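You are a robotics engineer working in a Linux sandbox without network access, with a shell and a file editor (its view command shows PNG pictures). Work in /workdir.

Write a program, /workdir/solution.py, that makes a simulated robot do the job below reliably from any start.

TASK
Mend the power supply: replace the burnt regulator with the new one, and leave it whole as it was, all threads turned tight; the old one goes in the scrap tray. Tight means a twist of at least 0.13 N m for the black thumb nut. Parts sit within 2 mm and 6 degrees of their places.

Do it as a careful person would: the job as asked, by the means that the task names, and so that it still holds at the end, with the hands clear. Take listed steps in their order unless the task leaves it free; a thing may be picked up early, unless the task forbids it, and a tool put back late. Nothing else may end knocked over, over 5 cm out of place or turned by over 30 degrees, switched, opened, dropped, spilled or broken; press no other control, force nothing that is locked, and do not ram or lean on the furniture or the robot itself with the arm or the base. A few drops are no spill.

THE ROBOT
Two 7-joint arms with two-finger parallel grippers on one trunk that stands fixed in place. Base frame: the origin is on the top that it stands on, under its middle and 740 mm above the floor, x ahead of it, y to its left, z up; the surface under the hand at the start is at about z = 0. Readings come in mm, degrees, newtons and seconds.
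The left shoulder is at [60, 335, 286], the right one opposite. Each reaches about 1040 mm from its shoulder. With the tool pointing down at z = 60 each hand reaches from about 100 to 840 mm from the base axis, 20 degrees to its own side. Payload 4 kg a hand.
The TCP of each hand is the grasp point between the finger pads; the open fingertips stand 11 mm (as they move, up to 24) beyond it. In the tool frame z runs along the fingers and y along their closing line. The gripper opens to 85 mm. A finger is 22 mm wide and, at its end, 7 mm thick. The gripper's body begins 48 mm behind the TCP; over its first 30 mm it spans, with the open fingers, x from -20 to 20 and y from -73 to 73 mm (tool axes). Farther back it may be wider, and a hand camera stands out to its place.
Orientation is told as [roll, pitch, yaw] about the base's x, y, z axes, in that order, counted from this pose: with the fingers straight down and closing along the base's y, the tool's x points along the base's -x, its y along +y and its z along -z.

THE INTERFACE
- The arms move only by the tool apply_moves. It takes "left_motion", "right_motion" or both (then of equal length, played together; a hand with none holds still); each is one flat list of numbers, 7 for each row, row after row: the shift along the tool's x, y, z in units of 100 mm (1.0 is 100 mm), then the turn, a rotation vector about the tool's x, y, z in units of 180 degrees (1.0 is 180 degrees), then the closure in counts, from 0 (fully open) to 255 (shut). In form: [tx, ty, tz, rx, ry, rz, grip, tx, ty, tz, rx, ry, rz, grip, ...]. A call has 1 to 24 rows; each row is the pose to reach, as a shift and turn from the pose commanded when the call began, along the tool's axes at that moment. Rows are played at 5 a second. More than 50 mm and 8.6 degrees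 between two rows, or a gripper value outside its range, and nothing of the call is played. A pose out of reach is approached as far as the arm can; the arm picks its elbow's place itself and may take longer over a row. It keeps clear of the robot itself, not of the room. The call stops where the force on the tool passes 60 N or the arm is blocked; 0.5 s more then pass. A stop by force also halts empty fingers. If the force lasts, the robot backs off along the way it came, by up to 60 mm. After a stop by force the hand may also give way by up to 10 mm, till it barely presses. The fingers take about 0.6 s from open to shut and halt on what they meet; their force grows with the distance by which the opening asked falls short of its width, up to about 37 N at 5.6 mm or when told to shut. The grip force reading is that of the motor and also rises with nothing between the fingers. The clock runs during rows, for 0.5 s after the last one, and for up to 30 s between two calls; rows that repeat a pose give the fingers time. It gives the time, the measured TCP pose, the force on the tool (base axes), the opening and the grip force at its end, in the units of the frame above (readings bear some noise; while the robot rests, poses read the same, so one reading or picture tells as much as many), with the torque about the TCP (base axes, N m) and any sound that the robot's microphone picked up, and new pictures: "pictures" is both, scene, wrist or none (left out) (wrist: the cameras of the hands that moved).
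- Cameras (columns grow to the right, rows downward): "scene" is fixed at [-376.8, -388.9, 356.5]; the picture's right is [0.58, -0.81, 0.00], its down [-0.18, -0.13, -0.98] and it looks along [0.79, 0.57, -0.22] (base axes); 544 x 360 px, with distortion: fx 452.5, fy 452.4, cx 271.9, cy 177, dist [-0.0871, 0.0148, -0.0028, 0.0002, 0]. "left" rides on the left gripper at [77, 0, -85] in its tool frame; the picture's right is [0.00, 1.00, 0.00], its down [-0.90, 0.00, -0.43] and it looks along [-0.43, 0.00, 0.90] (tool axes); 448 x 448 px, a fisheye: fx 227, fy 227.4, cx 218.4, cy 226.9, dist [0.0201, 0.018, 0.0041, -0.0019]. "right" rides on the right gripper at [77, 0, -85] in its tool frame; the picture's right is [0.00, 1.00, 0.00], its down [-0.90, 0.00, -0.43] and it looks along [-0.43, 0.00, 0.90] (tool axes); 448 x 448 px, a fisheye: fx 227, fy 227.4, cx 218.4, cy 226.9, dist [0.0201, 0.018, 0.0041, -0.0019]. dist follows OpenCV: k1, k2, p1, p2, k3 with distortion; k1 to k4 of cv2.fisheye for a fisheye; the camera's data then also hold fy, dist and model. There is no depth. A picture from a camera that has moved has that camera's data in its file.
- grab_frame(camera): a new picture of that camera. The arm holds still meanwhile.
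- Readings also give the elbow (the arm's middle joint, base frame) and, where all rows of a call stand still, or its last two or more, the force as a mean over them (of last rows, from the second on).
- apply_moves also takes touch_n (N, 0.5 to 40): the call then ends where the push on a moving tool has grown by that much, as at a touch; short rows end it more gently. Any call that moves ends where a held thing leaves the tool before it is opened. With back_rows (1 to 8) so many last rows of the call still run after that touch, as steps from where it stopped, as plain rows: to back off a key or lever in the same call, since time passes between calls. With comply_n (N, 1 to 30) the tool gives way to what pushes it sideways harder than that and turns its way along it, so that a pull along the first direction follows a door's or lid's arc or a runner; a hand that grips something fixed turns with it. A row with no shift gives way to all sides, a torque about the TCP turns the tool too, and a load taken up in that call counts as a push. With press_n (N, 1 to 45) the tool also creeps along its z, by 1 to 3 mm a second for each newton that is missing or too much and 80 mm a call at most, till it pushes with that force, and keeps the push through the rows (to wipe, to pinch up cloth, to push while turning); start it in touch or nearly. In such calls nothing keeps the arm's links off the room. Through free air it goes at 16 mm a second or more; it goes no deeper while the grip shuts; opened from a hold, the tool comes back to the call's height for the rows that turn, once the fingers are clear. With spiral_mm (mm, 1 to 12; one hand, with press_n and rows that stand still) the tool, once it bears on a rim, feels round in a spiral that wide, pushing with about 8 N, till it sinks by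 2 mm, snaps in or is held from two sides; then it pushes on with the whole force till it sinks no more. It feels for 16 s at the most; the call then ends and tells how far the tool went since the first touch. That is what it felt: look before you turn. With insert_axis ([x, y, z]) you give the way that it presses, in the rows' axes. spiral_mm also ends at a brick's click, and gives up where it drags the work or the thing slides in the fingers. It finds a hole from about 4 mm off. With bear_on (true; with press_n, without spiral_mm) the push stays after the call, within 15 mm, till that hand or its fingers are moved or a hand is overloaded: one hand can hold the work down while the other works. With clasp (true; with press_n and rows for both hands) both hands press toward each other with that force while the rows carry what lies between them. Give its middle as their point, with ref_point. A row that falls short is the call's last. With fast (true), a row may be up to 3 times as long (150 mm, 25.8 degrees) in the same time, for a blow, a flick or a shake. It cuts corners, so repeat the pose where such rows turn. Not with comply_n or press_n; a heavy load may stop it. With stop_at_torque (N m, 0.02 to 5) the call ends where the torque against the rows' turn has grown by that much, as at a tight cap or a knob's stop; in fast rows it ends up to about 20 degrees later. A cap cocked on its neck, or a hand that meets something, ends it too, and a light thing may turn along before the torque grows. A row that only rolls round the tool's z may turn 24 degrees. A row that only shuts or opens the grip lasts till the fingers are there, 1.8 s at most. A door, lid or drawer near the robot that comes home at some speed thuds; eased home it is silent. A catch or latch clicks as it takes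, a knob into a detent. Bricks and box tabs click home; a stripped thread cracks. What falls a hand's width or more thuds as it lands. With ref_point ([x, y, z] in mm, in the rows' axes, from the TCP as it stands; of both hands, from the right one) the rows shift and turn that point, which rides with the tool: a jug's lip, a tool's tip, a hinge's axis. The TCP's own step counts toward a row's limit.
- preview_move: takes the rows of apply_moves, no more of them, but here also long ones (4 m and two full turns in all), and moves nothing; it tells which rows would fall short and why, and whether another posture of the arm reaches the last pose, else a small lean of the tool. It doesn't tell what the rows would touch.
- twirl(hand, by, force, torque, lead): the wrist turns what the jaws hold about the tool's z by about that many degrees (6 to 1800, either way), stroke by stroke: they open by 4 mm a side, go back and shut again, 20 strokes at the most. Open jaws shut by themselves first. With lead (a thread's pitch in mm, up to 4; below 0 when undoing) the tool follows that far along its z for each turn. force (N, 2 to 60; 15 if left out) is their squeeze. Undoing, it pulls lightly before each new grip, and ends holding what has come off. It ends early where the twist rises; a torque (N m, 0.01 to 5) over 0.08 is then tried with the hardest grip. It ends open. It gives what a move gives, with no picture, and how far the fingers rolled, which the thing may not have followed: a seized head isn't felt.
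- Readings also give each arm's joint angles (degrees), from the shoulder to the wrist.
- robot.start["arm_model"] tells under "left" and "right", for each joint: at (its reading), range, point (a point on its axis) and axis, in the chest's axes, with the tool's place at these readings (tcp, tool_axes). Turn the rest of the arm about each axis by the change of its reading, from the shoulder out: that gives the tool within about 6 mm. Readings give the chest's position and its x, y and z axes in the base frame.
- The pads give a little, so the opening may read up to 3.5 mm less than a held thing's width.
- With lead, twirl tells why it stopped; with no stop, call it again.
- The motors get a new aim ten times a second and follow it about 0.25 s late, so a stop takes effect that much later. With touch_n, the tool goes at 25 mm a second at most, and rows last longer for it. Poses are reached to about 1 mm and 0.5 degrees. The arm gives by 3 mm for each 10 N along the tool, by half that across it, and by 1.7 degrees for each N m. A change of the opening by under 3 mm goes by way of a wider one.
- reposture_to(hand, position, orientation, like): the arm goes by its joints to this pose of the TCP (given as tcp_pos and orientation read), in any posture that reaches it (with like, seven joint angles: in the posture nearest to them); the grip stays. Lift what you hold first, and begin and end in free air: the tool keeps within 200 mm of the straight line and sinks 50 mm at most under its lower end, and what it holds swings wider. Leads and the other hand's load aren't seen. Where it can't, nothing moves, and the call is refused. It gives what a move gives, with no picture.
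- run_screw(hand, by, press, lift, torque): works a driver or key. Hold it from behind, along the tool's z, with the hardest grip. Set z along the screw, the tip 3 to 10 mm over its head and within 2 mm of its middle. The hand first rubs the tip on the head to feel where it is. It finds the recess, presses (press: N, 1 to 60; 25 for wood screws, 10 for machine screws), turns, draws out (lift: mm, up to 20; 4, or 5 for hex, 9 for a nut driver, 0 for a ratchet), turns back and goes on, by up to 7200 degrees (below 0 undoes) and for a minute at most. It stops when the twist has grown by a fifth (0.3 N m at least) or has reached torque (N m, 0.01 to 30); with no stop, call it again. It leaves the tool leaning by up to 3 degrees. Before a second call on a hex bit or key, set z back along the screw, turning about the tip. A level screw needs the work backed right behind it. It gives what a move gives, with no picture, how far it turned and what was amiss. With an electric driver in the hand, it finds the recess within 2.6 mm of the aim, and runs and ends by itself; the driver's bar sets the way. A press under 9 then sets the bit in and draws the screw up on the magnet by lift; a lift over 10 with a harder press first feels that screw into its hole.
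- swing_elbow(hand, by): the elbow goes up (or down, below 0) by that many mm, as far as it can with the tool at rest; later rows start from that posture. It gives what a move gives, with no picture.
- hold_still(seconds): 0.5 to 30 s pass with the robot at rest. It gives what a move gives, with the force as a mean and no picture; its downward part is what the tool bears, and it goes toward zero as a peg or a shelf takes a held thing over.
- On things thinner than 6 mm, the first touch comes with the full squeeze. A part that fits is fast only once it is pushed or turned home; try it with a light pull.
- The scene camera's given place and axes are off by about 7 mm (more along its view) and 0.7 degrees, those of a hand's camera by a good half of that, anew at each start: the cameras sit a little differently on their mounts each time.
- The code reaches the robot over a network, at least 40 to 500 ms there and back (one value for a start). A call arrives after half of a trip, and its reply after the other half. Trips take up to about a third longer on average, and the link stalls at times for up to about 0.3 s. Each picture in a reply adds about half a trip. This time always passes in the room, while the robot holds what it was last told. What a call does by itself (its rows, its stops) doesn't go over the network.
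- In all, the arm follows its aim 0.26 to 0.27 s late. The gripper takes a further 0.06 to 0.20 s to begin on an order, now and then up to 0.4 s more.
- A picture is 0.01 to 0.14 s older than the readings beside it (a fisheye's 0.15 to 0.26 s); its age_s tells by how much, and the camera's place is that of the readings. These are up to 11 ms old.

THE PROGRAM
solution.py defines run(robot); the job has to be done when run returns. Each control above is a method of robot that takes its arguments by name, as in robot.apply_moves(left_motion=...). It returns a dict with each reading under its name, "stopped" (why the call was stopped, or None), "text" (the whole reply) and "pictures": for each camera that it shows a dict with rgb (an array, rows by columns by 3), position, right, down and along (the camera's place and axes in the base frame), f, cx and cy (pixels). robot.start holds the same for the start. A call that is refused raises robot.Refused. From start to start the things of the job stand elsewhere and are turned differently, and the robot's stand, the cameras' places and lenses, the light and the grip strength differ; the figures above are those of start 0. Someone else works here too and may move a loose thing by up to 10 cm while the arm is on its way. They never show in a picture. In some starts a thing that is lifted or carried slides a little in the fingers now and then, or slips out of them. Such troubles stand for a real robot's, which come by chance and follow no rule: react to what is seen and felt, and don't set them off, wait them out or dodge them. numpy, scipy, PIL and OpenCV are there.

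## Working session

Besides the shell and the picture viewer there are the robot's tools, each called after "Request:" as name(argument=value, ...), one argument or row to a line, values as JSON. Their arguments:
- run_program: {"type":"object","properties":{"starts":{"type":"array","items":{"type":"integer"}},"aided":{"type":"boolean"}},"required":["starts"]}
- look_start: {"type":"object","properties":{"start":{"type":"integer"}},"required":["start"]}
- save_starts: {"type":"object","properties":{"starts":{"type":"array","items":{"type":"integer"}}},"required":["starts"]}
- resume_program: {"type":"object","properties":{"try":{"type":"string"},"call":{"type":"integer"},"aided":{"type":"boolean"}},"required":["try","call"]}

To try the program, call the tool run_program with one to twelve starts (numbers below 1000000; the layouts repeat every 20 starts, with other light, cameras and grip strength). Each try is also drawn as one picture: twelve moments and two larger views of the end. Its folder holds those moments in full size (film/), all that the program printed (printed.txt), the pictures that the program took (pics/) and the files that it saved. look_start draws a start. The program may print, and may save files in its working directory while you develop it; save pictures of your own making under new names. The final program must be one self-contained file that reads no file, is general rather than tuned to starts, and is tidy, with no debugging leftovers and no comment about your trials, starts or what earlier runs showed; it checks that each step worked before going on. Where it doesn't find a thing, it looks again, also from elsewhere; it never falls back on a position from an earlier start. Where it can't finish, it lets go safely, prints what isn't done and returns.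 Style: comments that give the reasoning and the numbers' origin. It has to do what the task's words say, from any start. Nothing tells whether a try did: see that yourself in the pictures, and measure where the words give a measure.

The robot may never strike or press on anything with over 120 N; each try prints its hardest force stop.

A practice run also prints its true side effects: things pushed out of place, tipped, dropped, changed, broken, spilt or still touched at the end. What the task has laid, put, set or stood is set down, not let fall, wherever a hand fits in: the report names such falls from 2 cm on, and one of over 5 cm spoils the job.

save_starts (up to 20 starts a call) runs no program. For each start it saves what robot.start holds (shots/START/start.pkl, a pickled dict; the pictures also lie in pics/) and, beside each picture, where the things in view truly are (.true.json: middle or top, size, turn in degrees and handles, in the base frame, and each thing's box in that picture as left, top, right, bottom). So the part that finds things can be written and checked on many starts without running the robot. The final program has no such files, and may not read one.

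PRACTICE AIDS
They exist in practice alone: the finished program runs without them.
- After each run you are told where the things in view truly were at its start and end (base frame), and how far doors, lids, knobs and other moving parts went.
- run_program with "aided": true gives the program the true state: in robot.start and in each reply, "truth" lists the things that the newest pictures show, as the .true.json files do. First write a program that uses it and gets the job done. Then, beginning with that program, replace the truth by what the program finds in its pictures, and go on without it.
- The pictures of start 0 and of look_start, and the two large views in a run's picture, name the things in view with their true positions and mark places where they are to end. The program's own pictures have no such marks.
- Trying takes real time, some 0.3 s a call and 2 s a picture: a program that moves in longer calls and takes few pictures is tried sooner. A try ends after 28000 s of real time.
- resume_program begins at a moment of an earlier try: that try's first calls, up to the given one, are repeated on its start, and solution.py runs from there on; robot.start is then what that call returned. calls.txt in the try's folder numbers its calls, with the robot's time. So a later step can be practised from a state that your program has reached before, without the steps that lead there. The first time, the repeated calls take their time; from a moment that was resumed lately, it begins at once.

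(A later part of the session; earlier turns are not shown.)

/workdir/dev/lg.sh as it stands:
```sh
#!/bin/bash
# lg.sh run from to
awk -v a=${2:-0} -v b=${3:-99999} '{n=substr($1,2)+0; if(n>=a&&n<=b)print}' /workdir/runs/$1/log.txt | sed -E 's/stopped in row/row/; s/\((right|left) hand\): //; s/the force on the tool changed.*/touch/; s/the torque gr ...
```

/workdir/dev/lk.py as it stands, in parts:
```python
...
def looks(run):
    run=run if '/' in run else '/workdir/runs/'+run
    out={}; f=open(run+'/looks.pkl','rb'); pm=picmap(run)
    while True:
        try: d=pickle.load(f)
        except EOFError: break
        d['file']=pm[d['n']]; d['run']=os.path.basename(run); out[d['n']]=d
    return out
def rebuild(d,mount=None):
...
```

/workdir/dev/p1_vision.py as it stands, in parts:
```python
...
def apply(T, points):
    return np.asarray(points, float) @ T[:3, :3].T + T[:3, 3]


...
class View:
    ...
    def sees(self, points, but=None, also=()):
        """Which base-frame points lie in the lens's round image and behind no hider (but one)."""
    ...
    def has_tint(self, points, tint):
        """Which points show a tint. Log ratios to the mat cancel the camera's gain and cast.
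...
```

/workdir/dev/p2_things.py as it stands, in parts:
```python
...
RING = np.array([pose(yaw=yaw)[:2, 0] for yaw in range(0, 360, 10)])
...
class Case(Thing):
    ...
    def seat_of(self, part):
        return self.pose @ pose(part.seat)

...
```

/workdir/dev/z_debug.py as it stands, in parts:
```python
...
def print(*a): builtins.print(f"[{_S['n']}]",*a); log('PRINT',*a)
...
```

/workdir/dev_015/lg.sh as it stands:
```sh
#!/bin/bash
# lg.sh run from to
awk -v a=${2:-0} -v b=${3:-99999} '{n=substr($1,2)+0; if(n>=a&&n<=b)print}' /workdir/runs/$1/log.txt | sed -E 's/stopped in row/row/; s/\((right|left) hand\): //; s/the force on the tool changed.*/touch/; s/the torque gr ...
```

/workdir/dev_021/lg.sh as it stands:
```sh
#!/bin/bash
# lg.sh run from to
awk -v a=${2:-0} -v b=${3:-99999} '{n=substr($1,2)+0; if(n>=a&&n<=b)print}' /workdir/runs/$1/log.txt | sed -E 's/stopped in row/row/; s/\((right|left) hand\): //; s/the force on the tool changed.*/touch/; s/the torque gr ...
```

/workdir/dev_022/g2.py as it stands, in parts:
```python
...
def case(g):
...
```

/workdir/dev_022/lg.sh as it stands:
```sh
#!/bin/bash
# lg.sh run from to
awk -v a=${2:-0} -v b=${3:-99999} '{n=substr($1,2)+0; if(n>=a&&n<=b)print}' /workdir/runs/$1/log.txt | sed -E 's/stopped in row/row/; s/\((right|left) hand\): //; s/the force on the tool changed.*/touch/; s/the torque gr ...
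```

```bash
cd /workdir/dev; for s in 112 108 102; do echo == $s; ./lg.sh 025_start$s | grep -v -E "preview|track|spot" | cut -c1-170; done
```

```text
== 112
[0 0] STEP 0 look over the bench real 0
[0 0] before right 405.2 -362.7 334.3 -0.1 179.9 bear -5 turn -176 [111.2, -37.1, 75.2, 97.6, 35.7, 92.6, 142.4] [160.4, -556.2, 623.1]
[1 17] t: 16.6 | left_tcp_pos: [459.8, 4.3, 380.2] | left_orientation:  []
[1 17] after right 405.1 -363.0 334.3 0.0 179.7 bear -5 turn -175 [5.6, 4.9, 12.7, 96.5, -1.3, 78.6, -172.8] [95.7, -332.8, 702.7]
[1 17] before left 459.8 4.3 380.3 -0.0 180.0 bear -40 turn -140 [35.7, 29.1, -6.6, 54.5, 3.2, 96.5, 138.9] [227.9, 215.6, 653.8]
[2 18] t: 17.5 | left_tcp_pos: [459.8, 4.2, 380.2] | left_orientation:  []
[2 18] after left 459.8 4.2 380.2 -0.0 180.0 bear -40 turn -140 [35.7, 29.1, -6.6, 54.5, 3.2, 96.5, 138.9] [227.9, 215.6, 653.8]
[5 29]  parked left
[25 50]  calibrated right [ 0.15 -1.35 -4.83 -0.18  0.06 -0.11] 271.0 -58.8 0.0 62.1 0.0 [np.float64(0.85), np.float64(0.84), np.float64(0.84), np.float64(0.83)]
[25 50] surveyed right 272.9 -56.8 184.3 -7.4 179.8 bear 53 turn 120 [7.1, 26.0, -60.8, 113.6, 27.5, 56.4, 91.2] [238.8, -316.0, 663.5]
[29 58] lean 0 right 299.5 -1.1 201.2 144.2 179.6 bear 54 turn -90 [46.9, 20.1, -8.9, 103.1, 3.4, 56.8, -92.9] [160.6, -229.1, 681.0]
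[33 64] lean 0 right 299.2 -2.1 200.8 -35.5 179.9 bear 54 turn 90 [17.1, 29.4, -53.5, 102.0, 26.7, 62.1, 64.5] [256.3, -277.3, 652.7]
[36 68] lean 0 right 300.2 1.6 200.0 -125.4 179.7 bear 54 turn 0 [32.4, 23.4, -29.3, 101.7, 12.9, 58.5, -12.0] [198.1, -249.6, 671.1]
[39 73] lean 0 right 299.7 -0.1 199.3 -5.7 179.9 bear 54 turn 120 [13.0, 33.8, -62.4, 101.8, 33.0, 64.9, 88.1] [284.5, -285.9, 637.9]
[41 77] before right 300.0 -0.9 300.3 -125.6 180.0 bear 54 turn 0 [26.9, 17.9, -36.3, 90.2, 10.9, 75.5, -10.2] [174.1, -279.2, 687.9]
[42 80] t: 79.8 | left_tcp_pos: [301.5, 560.6, 340.9] | left_orientation []
[42 80] after right 299.6 -0.5 300.1 -125.5 179.8 bear 54 turn 0 [51.9, 14.6, -2.4, 90.8, 0.7, 74.8, 0.0] [128.2, -248.8, 694.4]
[45 84] lean 0 right 198.5 -100.8 199.5 149.3 179.8 bear 59 turn -90 [55.9, 3.1, -2.4, 125.7, -0.1, 51.0, -89.0] [77.7, -315.4, 705.4]
[49 90] lean 0 right 202.2 -100.5 201.0 -31.2 179.8 bear 59 turn 90 [43.8, 3.5, -14.8, 125.0, 1.0, 51.3, 89.7] [83.9, -315.3, 708.5]
[52 94] lean 0 right 199.5 -98.8 199.3 -120.6 179.9 bear 59 turn 0 [47.8, 3.8, -11.4, 125.0, 1.0, 51.3, -0.5] [83.9, -314.4, 705.5]
[55 98] lean 0 right 200.3 -100.3 198.3 -0.7 179.7 bear 59 turn 120 [39.5, 4.2, -20.2, 125.2, 2.2, 50.9, 118.3] [82.4, -317.2, 704.3]
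[57 103] before right 199.6 -99.5 300.7 -120.7 179.9 bear 59 turn 0 [30.8, -3.8, -25.7, 111.0, -1.6, 72.4, 3.3] [36.2, -351.1, 702.5]
[58 104] t: 103.8 | left_tcp_pos: [301.4, 560.6, 341.0] | left_orientatio []
[58 104] after right 199.6 -99.5 300.6 -120.7 179.9 bear 59 turn 0 [30.8, -3.8, -25.7, 111.0, -1.6, 72.4, 3.3] [35.7, -351.6, 707.7]
[61 109] lean 0 right 399.0 -200.9 199.5 111.8 179.8 bear 21 turn -90 [15.2, 15.0, -6.5, 110.8, 1.9, 54.2, -90.8] [165.7, -307.8, 691.7]
[65 115] lean 0 right 400.2 -199.1 199.9 -68.6 179.9 bear 22 turn 90 [-11.5, 20.3, -42.3, 109.4, 16.4, 56.5, 73.3] [197.7, -365.4, 683.6]
[68 119] lean 0 right 400.0 -200.1 200.8 -158.1 179.7 bear 22 turn 0 [3.9, 16.3, -21.3, 110.0, 7.6, 54.9, -7.0] [176.8, -328.5, 689.3]
[71 123] lean 0 right 399.9 -199.7 201.6 -38.5 179.8 bear 22 turn 120 [-15.7, 21.4, -47.9, 109.4, 18.8, 57.1, 100.9] [201.6, -377.6, 678.2]
[73 128] before right 400.5 -200.5 298.6 -158.5 179.7 bear 21 turn 0 [-3.6, 10.9, -28.9, 97.6, 5.4, 73.2, -5.0] [135.9, -342.2, 697.9]
[74 130] t: 130.1 | left_tcp_pos: [301.4, 560.6, 341.0] | left_orientatio []
[74 130] after right 400.5 -200.4 298.8 -158.4 179.7 bear 21 turn 0 [13.5, 9.2, -8.3, 98.1, 1.3, 73.0, -0.5] [124.0, -321.1, 701.4]
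[77 135] lean 60 right 299.0 -0.7 201.6 144.5 119.7 bear 88 turn -90 [77.3, 43.9, -16.0, 97.2, 53.0, 92.8, -153.4] [128.7, -47.0, 590.2]
[83 145] lean 60 right 301.2 1.1 198.2 -35.7 119.8 bear 21 turn 90 [-16.6, 86.8, -95.8, 95.0, 30.1, 72.0, 72.4] [461.8, -461.3, 316.5]
[87 151] lean -30 right 299.9 -0.3 199.6 -125.8 149.9 bear 54 turn 0 [31.8, 49.7, -46.1, 72.6, 23.4, 99.6, -22.9] [330.1, -170.4, 562.9]
[90 156] lean -30 right 299.4 -0.4 200.4 -5.7 149.8 bear 76 turn 120 [27.4, 40.1, -74.9, 114.5, 68.0, 82.6, 44.2] [298.7, -217.1, 612.4]
[92 161] before right 300.3 -0.2 299.4 -125.7 179.9 bear 54 turn 0 [13.1, 24.5, -59.6, 89.7, 21.3, 78.2, -20.7] [228.9, -300.2, 671.2]
[93 165] t: 164.6 | left_tcp_pos: [301.4, 560.6, 340.9] | left_orientatio []
[93 165] after right 299.7 -0.2 299.3 -125.5 179.7 bear 54 turn 0 [52.6, 14.6, -1.3, 90.9, 0.0, 74.6, 0.7] [128.9, -250.9, 692.4]
[99 171] lean 60 right 200.5 -101.6 201.3 -30.8 120.3 bear 15 turn 90 [26.0, 34.4, 17.0, 118.8, -41.4, 86.8, 167.9] [277.7, -230.9, 631.1]
[103 178] lean -30 right 200.7 -98.9 198.8 -120.9 150.1 bear 59 turn 0 [61.3, 25.4, 3.7, 103.8, -0.8, 80.7, 1.9] [152.4, -175.4, 665.1]
[106 182] lean -30 right 199.4 -100.0 199.6 -1.0 149.9 bear 94 turn 120 [75.2, 4.5, -19.6, 135.0, 41.5, 52.1, 54.9] [73.9, -302.4, 706.2]
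[108 188] before right 200.2 -99.2 301.1 -120.8 179.7 bear 59 turn 0 [53.3, -3.7, -4.8, 111.3, -0.3, 72.7, 1.2] [46.0, -358.6, 706.6]
[109 189] t: 189.4 | left_tcp_pos: [301.4, 560.6, 340.9] | left_orientatio []
[109 189] after right 200.2 -99.1 301.1 -120.8 179.7 bear 59 turn 0 [35.5, -3.5, -21.3, 110.9, -1.3, 72.7, 2.8] [38.1, -353.8, 704.4]
[113 197] lean 60 right 400.9 -201.0 201.7 111.7 119.9 bear 58 turn -90 [41.7, 42.1, -23.6, 104.5, 52.6, 94.1, -160.8] [273.0, -146.4, 598.7]
[120 209] lean 60 right 399.2 -198.6 200.5 -68.2 119.9 bear -14 turn 90 [-49.8, 101.8, -115.5, 102.7, 45.7, 83.1, 53.2] [316.8, -653.5, 204.6]
[124 215] lean -30 right 399.1 -200.8 198.8 -158.5 149.9 bear 22 turn 0 [-12.3, 55.5, -69.6, 83.0, 33.7, 101.3, -38.3] [390.7, -410.1, 530.7]
[127 220] lean -30 right 400.4 -200.1 199.7 -38.6 149.9 bear 47 turn 120 [-8.6, 46.8, -88.8, 121.1, 69.0, 93.2, 34.2] [357.9, -388.3, 577.3]
[129 225] before right 400.4 -200.1 300.0 -158.3 179.8 bear 21 turn 0 [-32.7, 23.4, -74.5, 96.8, 22.9, 77.6, -23.9] [191.8, -428.7, 675.5]
[130 229] t: 228.8 | left_tcp_pos: [301.4, 560.7, 340.9] | left_orientatio []
[130 229] after right 400.3 -200.5 300.1 -158.5 179.7 bear 21 turn 0 [15.4, 9.0, -5.9, 98.0, 0.7, 73.2, 0.1] [121.8, -318.0, 699.5]
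[130 229] PRINT Done: the new regulator is in, the supply is closed, and the burnt one is in the scrap tray.
[130 229] END real 156
== 108
[0 0] STEP 0 look over the bench real 0
[0 0] before right 373.5 -44.9 312.0 -0.0 180.0 bear 43 turn 137 [35.7, 16.5, -8.6, 86.2, 2.5, 77.4, 135.4] [160.4, -263.9, 687.8]
[1 1] t: 1.2 | left_tcp_pos: [426.0, 338.1, 357.9] | left_orientation: []
[1 1] after right 373.6 -44.9 311.9 -0.0 180.0 bear 43 turn 137 [40.3, 16.2, -2.5, 86.4, 0.7, 77.4, 137.2] [155.0, -258.9, 687.9]
[1 1] before left 426.0 338.1 358.0 -0.0 179.9 bear 0 turn 180 [-56.1, 35.2, -96.4, 87.7, 35.2, 95.5, 142.2] [179.8, 532.6, 630.8]
[2 18] t: 18.1 | left_tcp_pos: [425.6, 338.3, 358.1] | left_orientation []
[2 18] after left 425.6 338.3 358.1 -0.3 179.9 bear 0 turn 179 [16.4, 7.1, 20.7, 89.8, -2.4, 83.6, -175.3] [112.0, 320.5, 702.1]
[5 29]  parked right
[27 61]  calibrated left [-2.12 -5.87  2.82 -0.37  0.23  0.16] 395.3 137.0 0.0 85.2 0.0 [np.float64(0.87), np.float64(0.84), np.float64(0.81), np.float64(0.89)]
[27 61] surveyed left 396.2 130.3 185.3 -91.1 179.9 bear -31 turn 120 [42.5, 19.5, 15.6, 107.8, -6.2, 53.7, -112.9] [168.4, 238.6, 681.8]
[31 72] lean 0 left 300.1 0.3 200.1 35.6 179.8 bear -54 turn -90 [25.6, 25.1, -39.4, 102.2, 18.4, 59.1, 72.5] [218.2, 262.5, 667.6]
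[35 79] lean 0 left 300.6 0.2 199.7 -144.6 179.6 bear -54 turn 90 [54.8, 20.0, 1.8, 103.2, -1.0, 56.6, -88.0] [145.9, 215.1, 680.6]
[38 83] lean 0 left 300.1 -0.0 199.8 125.9 179.9 bear -54 turn 0 [40.4, 21.4, -18.1, 102.5, 7.8, 57.2, -7.5] [178.9, 234.6, 675.7]
[41 88] lean 0 left 300.5 -0.2 199.4 -114.4 179.8 bear -54 turn 120 [59.9, 20.2, 8.0, 103.1, -3.1, 57.1, -116.3] [137.9, 208.5, 681.8]
[43 93] before left 299.9 0.1 300.9 125.7 179.9 bear -54 turn 0 [47.2, 14.7, -8.7, 90.7, 2.4, 74.6, -2.0] [137.8, 258.1, 695.1]
[44 94] t: 94.2 | left_tcp_pos: [299.7, 0.2, 300.9] | left_orientation:  []
[44 94] after left 299.7 0.2 300.9 125.7 179.9 bear -54 turn 0 [52.6, 14.4, -1.7, 91.0, 0.6, 74.5, -0.1] [129.5, 251.4, 693.0]
[47 99] lean 0 left 199.4 100.0 200.1 30.9 179.9 bear -59 turn -90 [46.6, 3.6, -12.5, 125.2, 1.0, 51.3, 89.4] [78.1, 313.5, 704.1]
[51 106] lean 0 left 200.4 99.9 200.3 -149.3 179.9 bear -59 turn 90 [52.9, 3.4, -5.6, 125.2, 0.3, 51.4, -89.3] [79.4, 313.4, 706.9]
[54 110] lean 0 left 200.5 99.5 199.7 120.9 179.7 bear -59 turn 0 [47.3, 3.9, -11.9, 124.9, 1.3, 51.5, -0.9] [82.4, 312.2, 705.0]
[57 115] lean 0 left 200.0 100.4 199.4 -119.2 179.8 bear -59 turn 120 [51.7, 3.3, -6.8, 125.5, 0.3, 51.0, -119.5] [78.4, 313.0, 706.0]
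[59 120] before left 200.3 100.3 300.2 120.7 179.9 bear -59 turn 0 [54.3, -4.0, -3.8, 111.7, -0.2, 72.3, 1.2] [45.5, 357.9, 705.6]
[60 122] t: 122.3 | left_tcp_pos: [200.3, 100.3, 300.1] | left_orientatio []
[60 122] after left 200.3 100.3 300.1 120.7 179.9 bear -59 turn 0 [36.8, -3.8, -19.9, 111.3, -1.3, 72.3, 2.9] [38.4, 353.3, 705.5]
[63 126] lean 0 left 398.6 200.1 199.5 68.4 179.9 bear -22 turn -90 [13.2, 15.2, -9.4, 110.7, 3.1, 54.2, 87.4] [168.9, 311.2, 692.8]
[67 133] lean 0 left 401.0 200.2 200.1 -111.8 179.9 bear -22 turn 90 [38.0, 15.3, 21.7, 111.1, -6.8, 55.0, -81.3] [155.1, 265.4, 690.9]
[70 137] lean 0 left 400.0 199.6 200.5 158.2 179.9 bear -22 turn 0 [26.2, 14.7, 6.6, 110.9, -2.0, 54.4, 3.2] [159.8, 285.9, 695.0]
[73 142] lean 0 left 400.3 199.9 199.7 -81.6 179.9 bear -22 turn 120 [42.8, 15.7, 27.8, 111.3, -9.0, 55.2, -109.2] [148.7, 254.7, 690.5]
[75 147] before left 400.0 200.1 300.0 158.5 179.8 bear -22 turn 0 [35.8, 8.6, 17.8, 98.7, -2.8, 73.2, 4.1] [117.2, 297.0, 698.8]
[76 149] t: 149.3 | left_tcp_pos: [400.0, 200.2, 300.0] | left_orientatio []
[76 149] after left 400.0 200.2 300.0 158.6 179.9 bear -22 turn 0 [15.6, 9.0, -5.9, 98.1, 0.9, 73.1, -0.3] [124.3, 319.1, 704.1]
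[80 157] lean 60 left 299.2 -0.2 200.1 35.5 119.8 bear -21 turn -90 [13.4, 43.9, -11.7, 96.4, -41.3, 81.5, 142.3] [344.4, 266.6, 591.3]
[86 168] lean 60 left 299.6 -0.3 200.1 -144.6 120.0 bear -88 turn 90 [105.6, 44.9, 28.9, 98.3, 34.0, 74.1, -134.0] [-13.4, 40.5, 581.4]
[90 176] lean -30 left 300.3 0.3 200.3 125.8 149.9 bear -54 turn 0 [52.2, 41.5, -3.1, 73.6, 1.5, 95.0, -1.1] [235.1, 112.3, 601.1]
[93 181] lean -30 left 299.8 0.2 200.2 -114.5 149.9 bear -32 turn 120 [42.7, 18.2, 14.1, 116.0, -44.8, 53.2, -65.1] [162.8, 241.0, 685.0]
[95 186] before left 299.6 -0.3 299.9 125.6 179.8 bear -55 turn 0 [51.0, 14.4, -3.9, 91.1, 1.1, 74.3, -0.7] [132.5, 253.0, 692.7]
[96 187] t: 187.4 | left_tcp_pos: [299.6, -0.2, 299.8] | left_orientation []
[96 187] after left 299.6 -0.2 299.8 125.7 179.8 bear -55 turn 0 [51.0, 14.5, -3.9, 91.1, 1.1, 74.3, -0.7] [132.5, 253.0, 692.7]
[100 194] lean 60 left 199.4 99.9 200.0 30.7 119.9 bear -15 turn -90 [24.2, 34.6, 14.2, 118.7, -41.2, 85.8, 166.9] [280.5, 238.2, 628.8]
[106 202] lean -30 left 200.6 100.1 200.2 120.7 150.0 bear -59 turn 0 [59.3, 25.3, 0.9, 103.7, 0.1, 81.0, 0.9] [157.8, 178.5, 667.8]
[109 207] lean -30 left 200.3 100.1 200.1 -119.1 150.1 bear -25 turn 120 [44.3, 3.7, 22.1, 135.6, -40.3, 52.7, -54.7] [83.9, 313.8, 705.0]
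[111 213] before left 199.6 99.8 299.8 120.7 179.9 bear -59 turn 0 [59.1, -4.1, 0.6, 111.9, 0.0, 72.2, 0.9] [50.4, 358.0, 706.5]
[112 215] t: 215.1 | left_tcp_pos: [199.6, 100.2, 299.5] | left_orientatio []
[112 215] after left 199.6 100.2 299.5 120.7 179.9 bear -59 turn 0 [39.9, -3.8, -17.0, 111.5, -1.3, 72.2, 2.8] [38.3, 352.7, 706.3]
[115 220] lean 60 left 399.1 200.7 200.2 68.3 120.0 bear 15 turn -90 [-2.0, 40.7, 20.1, 104.8, -50.1, 93.0, 160.0] [336.5, 345.4, 603.3]
[122 234] lean 60 left 400.1 199.7 200.5 -111.7 120.3 bear -58 turn 90 [99.9, 64.7, 77.6, 106.8, -3.5, 62.1, -95.6] [5.9, -46.5, 459.2]
[126 241] lean -30 left 400.4 199.2 200.3 158.6 150.0 bear -22 turn 0 [42.5, 39.3, 36.8, 85.1, -14.9, 92.3, 18.5] [263.2, 153.7, 607.7]
[129 246] lean -30 left 399.6 199.8 199.8 -81.6 150.1 bear 3 turn 120 [46.5, 22.7, 66.5, 123.8, -55.6, 68.1, -47.0] [180.0, 216.6, 673.5]
[131 251] before left 400.4 200.0 300.4 158.3 179.9 bear -22 turn 0 [60.1, 10.1, 46.9, 99.6, -7.6, 73.5, 10.3] [110.1, 265.6, 699.5]
[132 255] t: 254.8 | left_tcp_pos: [400.2, 200.3, 300.4] | left_orientatio []
[132 255] after left 400.2 200.3 300.4 158.2 179.8 bear -22 turn 0 [17.4, 8.9, -4.0, 98.1, 0.8, 73.2, 0.1] [120.4, 313.9, 702.5]
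[132 255] PRINT Done: the new regulator is in, the supply is closed, and the burnt one is in the scrap tray.
[132 255] END real 167
== 102
[0 0] STEP 0 look over the bench real 0
[1 1] before right 372.9 49.2 299.9 -0.0 180.0 bear 51 turn 129 [50.2, 25.6, -0.1, 74.5, 0.0, 79.8, 129.6] [180.0, -194.1, 667.3]
[2 2] t: 2.3 | left_tcp_pos: [366.6, 461.5, 343.0] | left_orientation: []
[2 2] after right 372.9 49.2 299.6 -0.0 180.0 bear 51 turn 129 [50.3, 25.7, -0.1, 74.5, 0.0, 79.8, 129.6] [180.0, -194.1, 667.3]
[2 2] before left 366.6 461.4 343.0 -0.0 180.0 bear 22 turn 158 [-5.7, 2.8, 19.0, 97.1, -0.9, 80.2, -155.2] [82.4, 337.8, 706.0]
[3 4] t: 3.6 | left_tcp_pos: [366.6, 461.4, 343.0] | left_orientation: []
[3 4] after left 366.6 461.4 343.0 -0.0 180.0 bear 22 turn 158 [-16.4, 3.0, 7.5, 96.8, -0.4, 80.2, -156.0] [79.8, 342.6, 706.0]
[5 12]  parked left
[26 37]  calibrated right [ 2.37  0.13  3.16 -0.41 -0.63 -0.4 ] 330.7 227.3 0.0 132.8 0.0 [np.float64(0.89), np.float64(0.87), np.float64(0.88), np.float64(0.9)]
[26 37] surveyed right 328.2 231.0 184.6 4.6 179.8 bear 65 turn 120 [65.0, 48.4, 2.0, 54.6, -1.7, 76.9, 121.3] [197.1, -47.8, 562.0]
[30 46] lean 0 right 302.0 -0.3 201.6 144.2 180.0 bear 54 turn -90 [95.7, 28.9, 61.5, 104.1, -28.2, 64.0, -60.2] [46.9, -121.7, 651.2]
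[34 53] lean 0 right 299.7 -0.2 200.7 -35.8 179.8 bear 55 turn 90 [66.6, 20.2, 16.9, 103.4, -6.6, 57.5, 97.1] [125.6, -197.4, 681.5]
[37 57] lean 0 right 300.0 -0.5 200.6 -125.4 179.8 bear 54 turn 0 [81.2, 22.5, 37.6, 103.8, -15.8, 59.3, 17.1] [92.3, -168.5, 672.3]
[40 61] lean 0 right 299.5 -0.1 199.8 -5.5 179.9 bear 54 turn 120 [61.1, 19.9, 9.6, 103.5, -3.8, 56.8, 124.5] [133.6, -206.6, 684.0]
[42 66] before right 299.5 0.7 298.9 -125.6 179.9 bear 54 turn 0 [76.2, 15.2, 29.3, 91.9, -7.7, 75.0, 8.7] [92.8, -222.1, 694.4]
[43 68] t: 68.5 | left_tcp_pos: [299.7, 560.8, 340.5] | left_orientation []
[43 68] after right 299.3 0.5 299.1 -125.6 179.9 bear 54 turn 0 [52.9, 14.5, -1.1, 91.1, 0.2, 74.3, 0.4] [128.3, -249.6, 694.3]
[46 73] lean 0 right 201.0 -102.6 200.4 149.2 179.9 bear 59 turn -90 [57.1, 3.1, -0.8, 125.5, 0.0, 51.5, -88.7] [74.5, -312.8, 704.2]
[50 79] lean 0 right 199.3 -98.8 199.6 -31.0 179.9 bear 59 turn 90 [45.4, 3.8, -13.8, 125.1, 1.1, 51.1, 89.2] [81.6, -312.5, 708.4]
[53 83] lean 0 right 199.6 -99.0 199.7 -120.6 179.9 bear 59 turn 0 [48.8, 3.7, -10.2, 125.1, 0.7, 51.3, 0.0] [83.6, -314.1, 707.6]
[56 88] lean 0 right 200.3 -98.6 200.4 -0.8 179.9 bear 59 turn 120 [40.6, 4.2, -19.1, 124.7, 1.9, 51.5, 118.5] [85.1, -316.8, 707.1]
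[58 93] before right 200.1 -100.7 300.1 -120.6 179.9 bear 59 turn 0 [32.0, -4.0, -24.1, 111.3, -1.8, 72.2, 3.9] [38.3, -349.7, 704.7]
[59 94] t: 93.5 | left_tcp_pos: [299.7, 560.8, 340.5] | left_orientation []
[59 94] after right 200.1 -100.7 300.0 -120.6 179.9 bear 59 turn 0 [32.0, -4.0, -24.1, 111.3, -1.8, 72.2, 3.9] [38.3, -349.7, 704.7]
[62 99] lean 0 right 399.8 -200.1 199.2 111.8 179.9 bear 22 turn -90 [16.4, 15.2, -5.3, 110.5, 1.6, 54.5, -90.7] [167.7, -305.9, 693.4]
[66 105] lean 0 right 400.3 -200.0 200.6 -68.5 179.8 bear 22 turn 90 [-10.7, 19.7, -40.8, 109.5, 15.6, 56.3, 74.2] [195.0, -361.2, 681.3]
[69 109] lean 0 right 399.9 -199.9 199.6 -158.3 179.8 bear 22 turn 0 [4.4, 16.4, -20.2, 110.1, 6.5, 54.7, -6.0] [176.5, -328.1, 688.8]
[72 114] lean 0 right 400.3 -199.7 200.6 -38.5 179.9 bear 22 turn 120 [-15.8, 21.7, -48.2, 109.4, 19.3, 57.2, 100.5] [202.5, -376.8, 678.0]
[74 119] before right 399.9 -200.8 300.2 -158.3 179.9 bear 22 turn 0 [-4.0, 10.6, -29.4, 97.5, 5.5, 73.3, -4.8] [131.8, -342.7, 698.7]
[75 121] t: 120.6 | left_tcp_pos: [299.7, 560.8, 340.5] | left_orientatio []
[75 121] after right 399.7 -200.9 299.7 -158.2 179.9 bear 22 turn 0 [15.2, 8.9, -6.3, 98.3, 1.1, 73.0, 0.0] [122.6, -319.5, 701.5]
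[78 126] lean 60 right 299.8 0.3 200.4 144.5 119.8 bear 88 turn -90 [77.0, 44.2, -16.5, 96.9, 53.2, 93.0, -153.5] [133.3, -47.3, 590.8]
[84 136] lean 60 right 300.4 -0.1 200.4 -35.7 119.8 bear 21 turn 90 [-16.6, 87.4, -97.0, 95.1, 30.9, 72.6, 71.4] [458.1, -462.2, 311.4]
[88 143] lean -30 right 300.0 -0.0 200.3 -125.6 150.2 bear 54 turn 0 [31.6, 49.6, -46.7, 72.8, 23.9, 99.5, -23.3] [333.0, -169.8, 563.4]
[91 147] lean -30 right 300.4 -0.3 200.3 -5.6 150.3 bear 76 turn 120 [26.7, 40.5, -75.7, 114.3, 68.1, 82.9, 44.4] [305.5, -220.8, 607.0]
[93 153] before right 300.7 0.5 299.7 -125.7 179.8 bear 54 turn 0 [12.5, 25.2, -61.2, 89.5, 22.3, 78.6, -21.5] [234.8, -300.0, 667.2]
[94 156] t: 156.4 | left_tcp_pos: [299.7, 560.7, 340.4] | left_orientatio []
[94 156] after right 300.3 0.6 299.6 -125.8 179.8 bear 54 turn 0 [52.0, 14.7, -2.2, 90.8, 0.4, 74.6, 0.0] [129.1, -247.5, 692.5]
[100 163] lean 60 right 198.9 -100.2 199.6 -30.7 119.9 bear 15 turn 90 [25.8, 34.8, 16.5, 118.9, -41.6, 86.6, 168.0] [279.4, -230.4, 628.8]
[104 170] lean -30 right 201.4 -99.7 200.8 -120.7 150.0 bear 59 turn 0 [60.8, 25.3, 3.2, 103.5, -0.6, 81.2, 2.1] [150.7, -174.7, 665.1]
[107 175] lean -30 right 200.6 -100.0 199.4 -0.9 149.7 bear 94 turn 120 [74.3, 4.9, -20.4, 134.9, 41.8, 52.3, 54.8] [74.7, -298.1, 703.2]
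[109 180] before right 200.2 -99.7 299.7 -120.8 179.7 bear 59 turn 0 [52.3, -4.1, -5.6, 111.9, -0.4, 71.9, 1.5] [44.0, -358.6, 705.5]
[110 182] t: 182.3 | left_tcp_pos: [299.7, 560.7, 340.5] | left_orientatio []
[110 182] after right 200.2 -99.8 299.6 -120.7 179.8 bear 59 turn 0 [35.8, -4.0, -20.8, 111.5, -1.5, 71.9, 3.2] [37.8, -353.1, 704.7]
[114 190] lean 60 right 399.8 -200.9 199.9 111.7 120.0 bear 58 turn -90 [-87.5, -56.7, -115.8, 104.0, 10.0, 62.2, -109.2] [28.5, 21.5, 511.8]
[121 202] lean 60 right 400.3 -199.9 201.3 -68.3 120.1 bear -15 turn 90 [-174.6, -44.5, -143.6, 103.3, -52.7, 102.6, 167.2] [354.5, -283.5, 582.3]
[125 209] lean -30 right 399.5 -199.8 198.5 -158.2 149.9 bear 22 turn 0 [-127.1, -51.9, -112.2, 83.0, -29.4, 100.8, 39.0] [249.5, -53.3, 541.2]
[128 214] lean -30 right 400.8 -199.8 200.3 -38.8 150.2 bear 46 turn 120 [-91.0, -22.4, -119.1, 121.5, 14.0, 37.3, 98.9] [46.6, -166.3, 676.4]
[130 219] before right 399.3 -200.3 299.8 -158.4 179.9 bear 22 turn 0 [-103.7, -28.7, -92.2, 97.0, -29.0, 82.9, 36.7] [98.1, -125.3, 651.3]
[131 225] t: 225.2 | left_tcp_pos: [299.7, 560.8, 340.5] | left_orientatio []
[131 225] after right 399.3 -200.3 299.7 -158.5 179.8 bear 22 turn 0 [15.5, 8.6, -6.0, 98.6, 0.9, 72.6, -0.2] [124.1, -315.2, 702.6]
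[131 225] PRINT Done: the new regulator is in, the supply is closed, and the burnt one is in the scrap tray.
[131 225] END real 151
```

```bash
cd /workdir/dev; ./lg.sh 024_start117 | grep -E "sits|hunt|note|DROPPED|PRINT|STEP" | head -50; cat lk.py | head -50
```

```text
[0 0] STEP 0 look over the bench real 0
[23 38] STEP 1 take off the first nut real 57
[103 200] DROPPED first nut rows 4 281.7 180.0 135.1 9.2 0.3
[103 200] PRINT Trying again: the first nut slipped out.
[124 225]  hunt first nut 4 0.88 n173 [281.9 185.2 113.5] t3 TRUE [282.0, 184.0, 114.0] t0 y15.0 | [183.0, 152.0, 109.0] t0 y-162.0
[124 225]  note first nut askew 281.8 185.5 107.5 -6.4 2.9
[144 290] STEP 1 take off the first nut real 414
[144 290] STEP 2 take off the second nut real 414
[230 461] STEP 3 take off the cover real 608
[253 497] STEP 4 take off the fan real 669
[278 538] STEP 5 take off the heat sink real 734
[302 576] STEP 6 put the burnt regulator in the scrap tray real 789
[318 597] DROPPED burnt regulator rows 14 294.1 67.9 135.2 25.9 0.1
[318 597] PRINT Trying again: the burnt regulator slipped out.
[338 619]  sits burnt regulator False 232.5 168.8 0.0 17.6 0.0 0.66 [ 0.7 -2.3  0.   0.   0.   0.2] TRUE [287.  80.] z0.0 y-155.0 t0
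[338 619]  hunt burnt regulator 4 0.98 n306 [287.4  80.8   7. ] t0 TRUE [287.0, 80.0, 7.0] t0 y-155.0
[359 674]  sits burnt regulator True 232.7 168.4 0.0 17.8 0.0 0.74 [-0.1 -1.6  0.   0.   0.   0.1] TRUE [287.  80.] z0.0 y-155.0 t0
[359 674] STEP 6 put the burnt regulator in the scrap tray real 1113
[371 693] PRINT Trying again: the fingers missed.
[371 693] STEP 6 put the burnt regulator in the scrap tray real 1131
[385 710] PRINT Trying again: the fingers missed.
[385 710] STEP 6 put the burnt regulator in the scrap tray real 1148
[398 726] PRINT Trying again: the fingers missed.
[398 726] STEP 6 put the burnt regulator in the scrap tray real 1165
[414 746] PRINT Trying again: the fingers missed.
[414 746] STEP 6 put the burnt regulator in the scrap tray real 1183
[428 763] PRINT Trying again: the fingers missed.
[428 763] STEP 6 put the burnt regulator in the scrap tray real 1200
[441 779] PRINT Trying again: the fingers missed.
[441 779] STEP 6 put the burnt regulator in the scrap tray real 1216
[454 795] PRINT Trying again: the fingers missed.
[454 795] STEP 6 put the burnt regulator in the scrap tray real 1230
[467 811] PRINT Trying again: the fingers missed.
[467 811] STEP 6 put the burnt regulator in the scrap tray real 1247
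[482 829] PRINT Trying again: the fingers missed.
[482 829] STEP 6 put the burnt regulator in the scrap tray real 1265
[495 845] PRINT Trying again: the fingers missed.
[495 845] STEP 6 put the burnt regulator in the scrap tray real 1283
[508 861] PRINT Trying again: the fingers missed.
[508 861] STEP 6 put the burnt regulator in the scrap tray real 1302
[521 877] PRINT Trying again: the fingers missed.
[521 877] STEP 6 put the burnt regulator in the scrap tray real 1319
[534 893] PRINT Trying again: the fingers missed.
[534 893] STEP 6 put the burnt regulator in the scrap tray real 1339
[551 914] PRINT Trying again: the fingers missed.
[551 914] PRINT Stopped: the step went wrong fifteen times. Not done: put the burnt regulator in the scrap tray.
from tools import *
import pickle
from ds import picmap
class FakeRobot:
    start={f'{s}_{k}':v for s in('left','right') for k,v in dict(tcp_pos=[0,0,0],orientation=[0,0,0],finger_gap=85).items()}
NAMES={'power supply':'power supply case','new regulator':'regulator','cover':'supply cover','fan':'cooling fan','first nut':'black thumb nut','second nut':'black thumb nut'}
def looks(run):
    run=run if '/' in run else '/workdir/runs/'+run
    out={}; f=open(run+'/looks.pkl','rb'); pm=picmap(run)
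    while True:
        try: d=pickle.load(f)
        except EOFError: break
        d['file']=pm[d['n']]; d['run']=os.path.basename(run); out[d['n']]=d
    return out
def rebuild(d,mount=None):
    job=Job(FakeRobot()); a=job.arm=next(a for a in job.arms if a.side==d['side'])
    a.tool,a.gap,a.mount,a.mat,a.held,a.calibrated=d['tool'],d['gap'],np.array(d['mount'] if mount is None else mount,float),d['mat'],d['held'],d['calibrated']
    job.by={t.name:t for t in (job.case,job.tray,*job.parts)}
    for n,(p,s,l) in d['things'].items():
        t=job.by[n]; t.pose=p; t.lost=l
        if s is not None: t.seated=s
    a.part=job.by[d['part']] if d['part'] else None
    if a.part: a.grip=(getattr(a.part,'plain_grips',None) or a.part.grips)()[0]
    job.case.rebuild(); return job,job.view(a,load(d['file']))
def truth(d,name,near=None):
    c=[t for t in d['truth'] if t['name']==NAMES.get(name,name) and 'centre' in t]
    if not c: return None
    t=c[0] if near is None else min(c,key=lambda t:np.hypot(*(near[:2,3]-t['centre'][:2])))
    T=pose((*t['centre'][:2],t['foot_top_z'][0]),t['yaw'])
    return T@pose((0,6,0)) if name=='power supply' else T
```

```bash
cd /workdir/dev; export OMP_NUM_THREADS=1; cat tools.py | head -30; cat > t13.py <<'E'
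from lk import *
import glob
for run in sorted(glob.glob('/workdir/runs/022_start8[0-5]'))+['/workdir/runs/024_start117']:
    L=looks(run); res={}
    for n,d in L.items():
        th=d['things']
        if th['heat sink'][1] or th['power supply'][0] is None or d['part']=='heat sink': continue
        if np.linalg.norm(d['tool'][:2,3]-th['power supply'][0][:2,3])>80: continue
        job,v=rebuild(d); T=job.case.seat_of(job.new)
        state='burnt' if th['burnt regulator'][1] else 'new' if th['new regulator'][1] else 'empty'
        ring=apply(T,np.c_[15*RING,np.full(len(RING),14)]); seen=v.sees(ring,but=job.case)
        if seen.sum()>8: res.setdefault(state,[]).append((n,round(float(v.has_tint(ring,'pale')[seen].mean()),2)))
    print(run[-12:],res)
E
python3 t13.py
```

```text
import sys,glob,json,os
exec(''.join(open(f).read() for f in sorted(glob.glob('/workdir/dev/p[0-4]_*.py'))))
from geo import load, ortho
CAM=np.eye(4); CAM[:3,:3]=np.array([[0,1,0],[-0.9027,0,-0.4302],[-0.4302,0,0.9027]]).T; CAM[:3,3]=[77,0,-85]
def mkview(f,mount,gap=85,things=(),mat=None):
    p=load(f); v=View(p,np.array(mount,float),{},mat); v.tool=v.given@inv(CAM); v.hiders={'hand':(hand_shape(gap),v.tool),**{t:(t.shape,t.pose) for t in things}}; v.name=f; return v
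def draw(v,items,sc=3,crop=None,size=200):
    im=cv2.resize((255*(v.rgb[:,:,::-1]/255)**0.7).astype(np.uint8),None,fx=sc,fy=sc,interpolation=cv2.INTER_CUBIC)
    for thing,T in items:
        e=Edges(v,thing,T,2.5); miss,w=e.match(np.zeros(len(e.px)),1.0)
        for p,m,ww in zip(e.px,miss,w):
            cv2.circle(im,tuple(int(round(c)) for c in (p+0.5)*sc-0.5),1,(0,255,0) if abs(m)<0.8 and ww>0.3 else (0,0,255),-1)
    if crop is None:
        c=np.clip(v.project(items[0][1][:3,3]),size/2,448-size/2).astype(int); crop=(c[0]-size//2,c[1]-size//2,c[0]+size//2,c[1]+size//2)
    return im[crop[1]*sc:crop[3]*sc,crop[0]*sc:crop[2]*sc]
def tile(ims,cols,out='/workdir/pics/a.png'):
    H=max(i.shape[0] for i in ims);W=max(i.shape[1] for i in ims)
    ims=[np.pad(i,((0,H-i.shape[0]),(0,W-i.shape[1]),(0,0))) for i in ims]
    while len(ims)%cols: ims.append(np.zeros_like(ims[0]))
    cv2.imwrite(out,np.vstack([np.hstack(ims[i:i+cols]) for i in range(0,len(ims),cols)]))
def P(T): return np.r_[T[:3,3],yaw_of(T),tilt_of(T)].round(1).tolist()
np.set_printoptions(suppress=True,linewidth=170)
/022_start80 {'burnt': [(294, 1.0), (297, 0.94)], 'empty': [(336, 0.75), (345, 0.61), (349, 1.0)], 'new': [(384, 0.78)]}
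/022_start81 {}
/022_start82 {'burnt': [(287, 1.0), (290, 0.78)], 'empty': [(326, 0.81), (337, 0.44), (341, 1.0)], 'new': [(379, 0.42)]}
/022_start83 {'burnt': [(273, 1.0), (276, 0.94)], 'empty': [(311, 0.81), (319, 0.42), (323, 1.0)], 'new': [(354, 0.78)]}
/022_start84 {'burnt': [(305, 1.0), (308, 0.97)], 'empty': [(347, 0.81), (357, 0.61), (361, 1.0)], 'new': [(397, 0.61)]}
/022_start85 {'burnt': [(278, 0.97), (281, 0.92)], 'empty': [(315, 0.81), (322, 0.69), (326, 1.0)], 'new': [(361, 0.64)]}
024_start117 {'burnt': [(307, 1.0), (310, 0.97), (364, 0.81), (367, 0.64), (377, 0.81), (380, 0.67), (391, 0.81), (394, 0.64), (404, 0.81), (407, 0.61), (420, 0.81), (423, 0.69), (434, 0.81), (437, 0.69), (447, 0.81), (450, 0.64), (460, 0.81), (463, 0.69), (474, 0.81), (477, 0.64), (488, 0.81), (491, 0.61), (501, 0.78), (504, 0.64), (514, 0.81), (517, 0.64), (527, 0.81), (530, 0.64), (540, 0.75), (543, 0.67)]}
```

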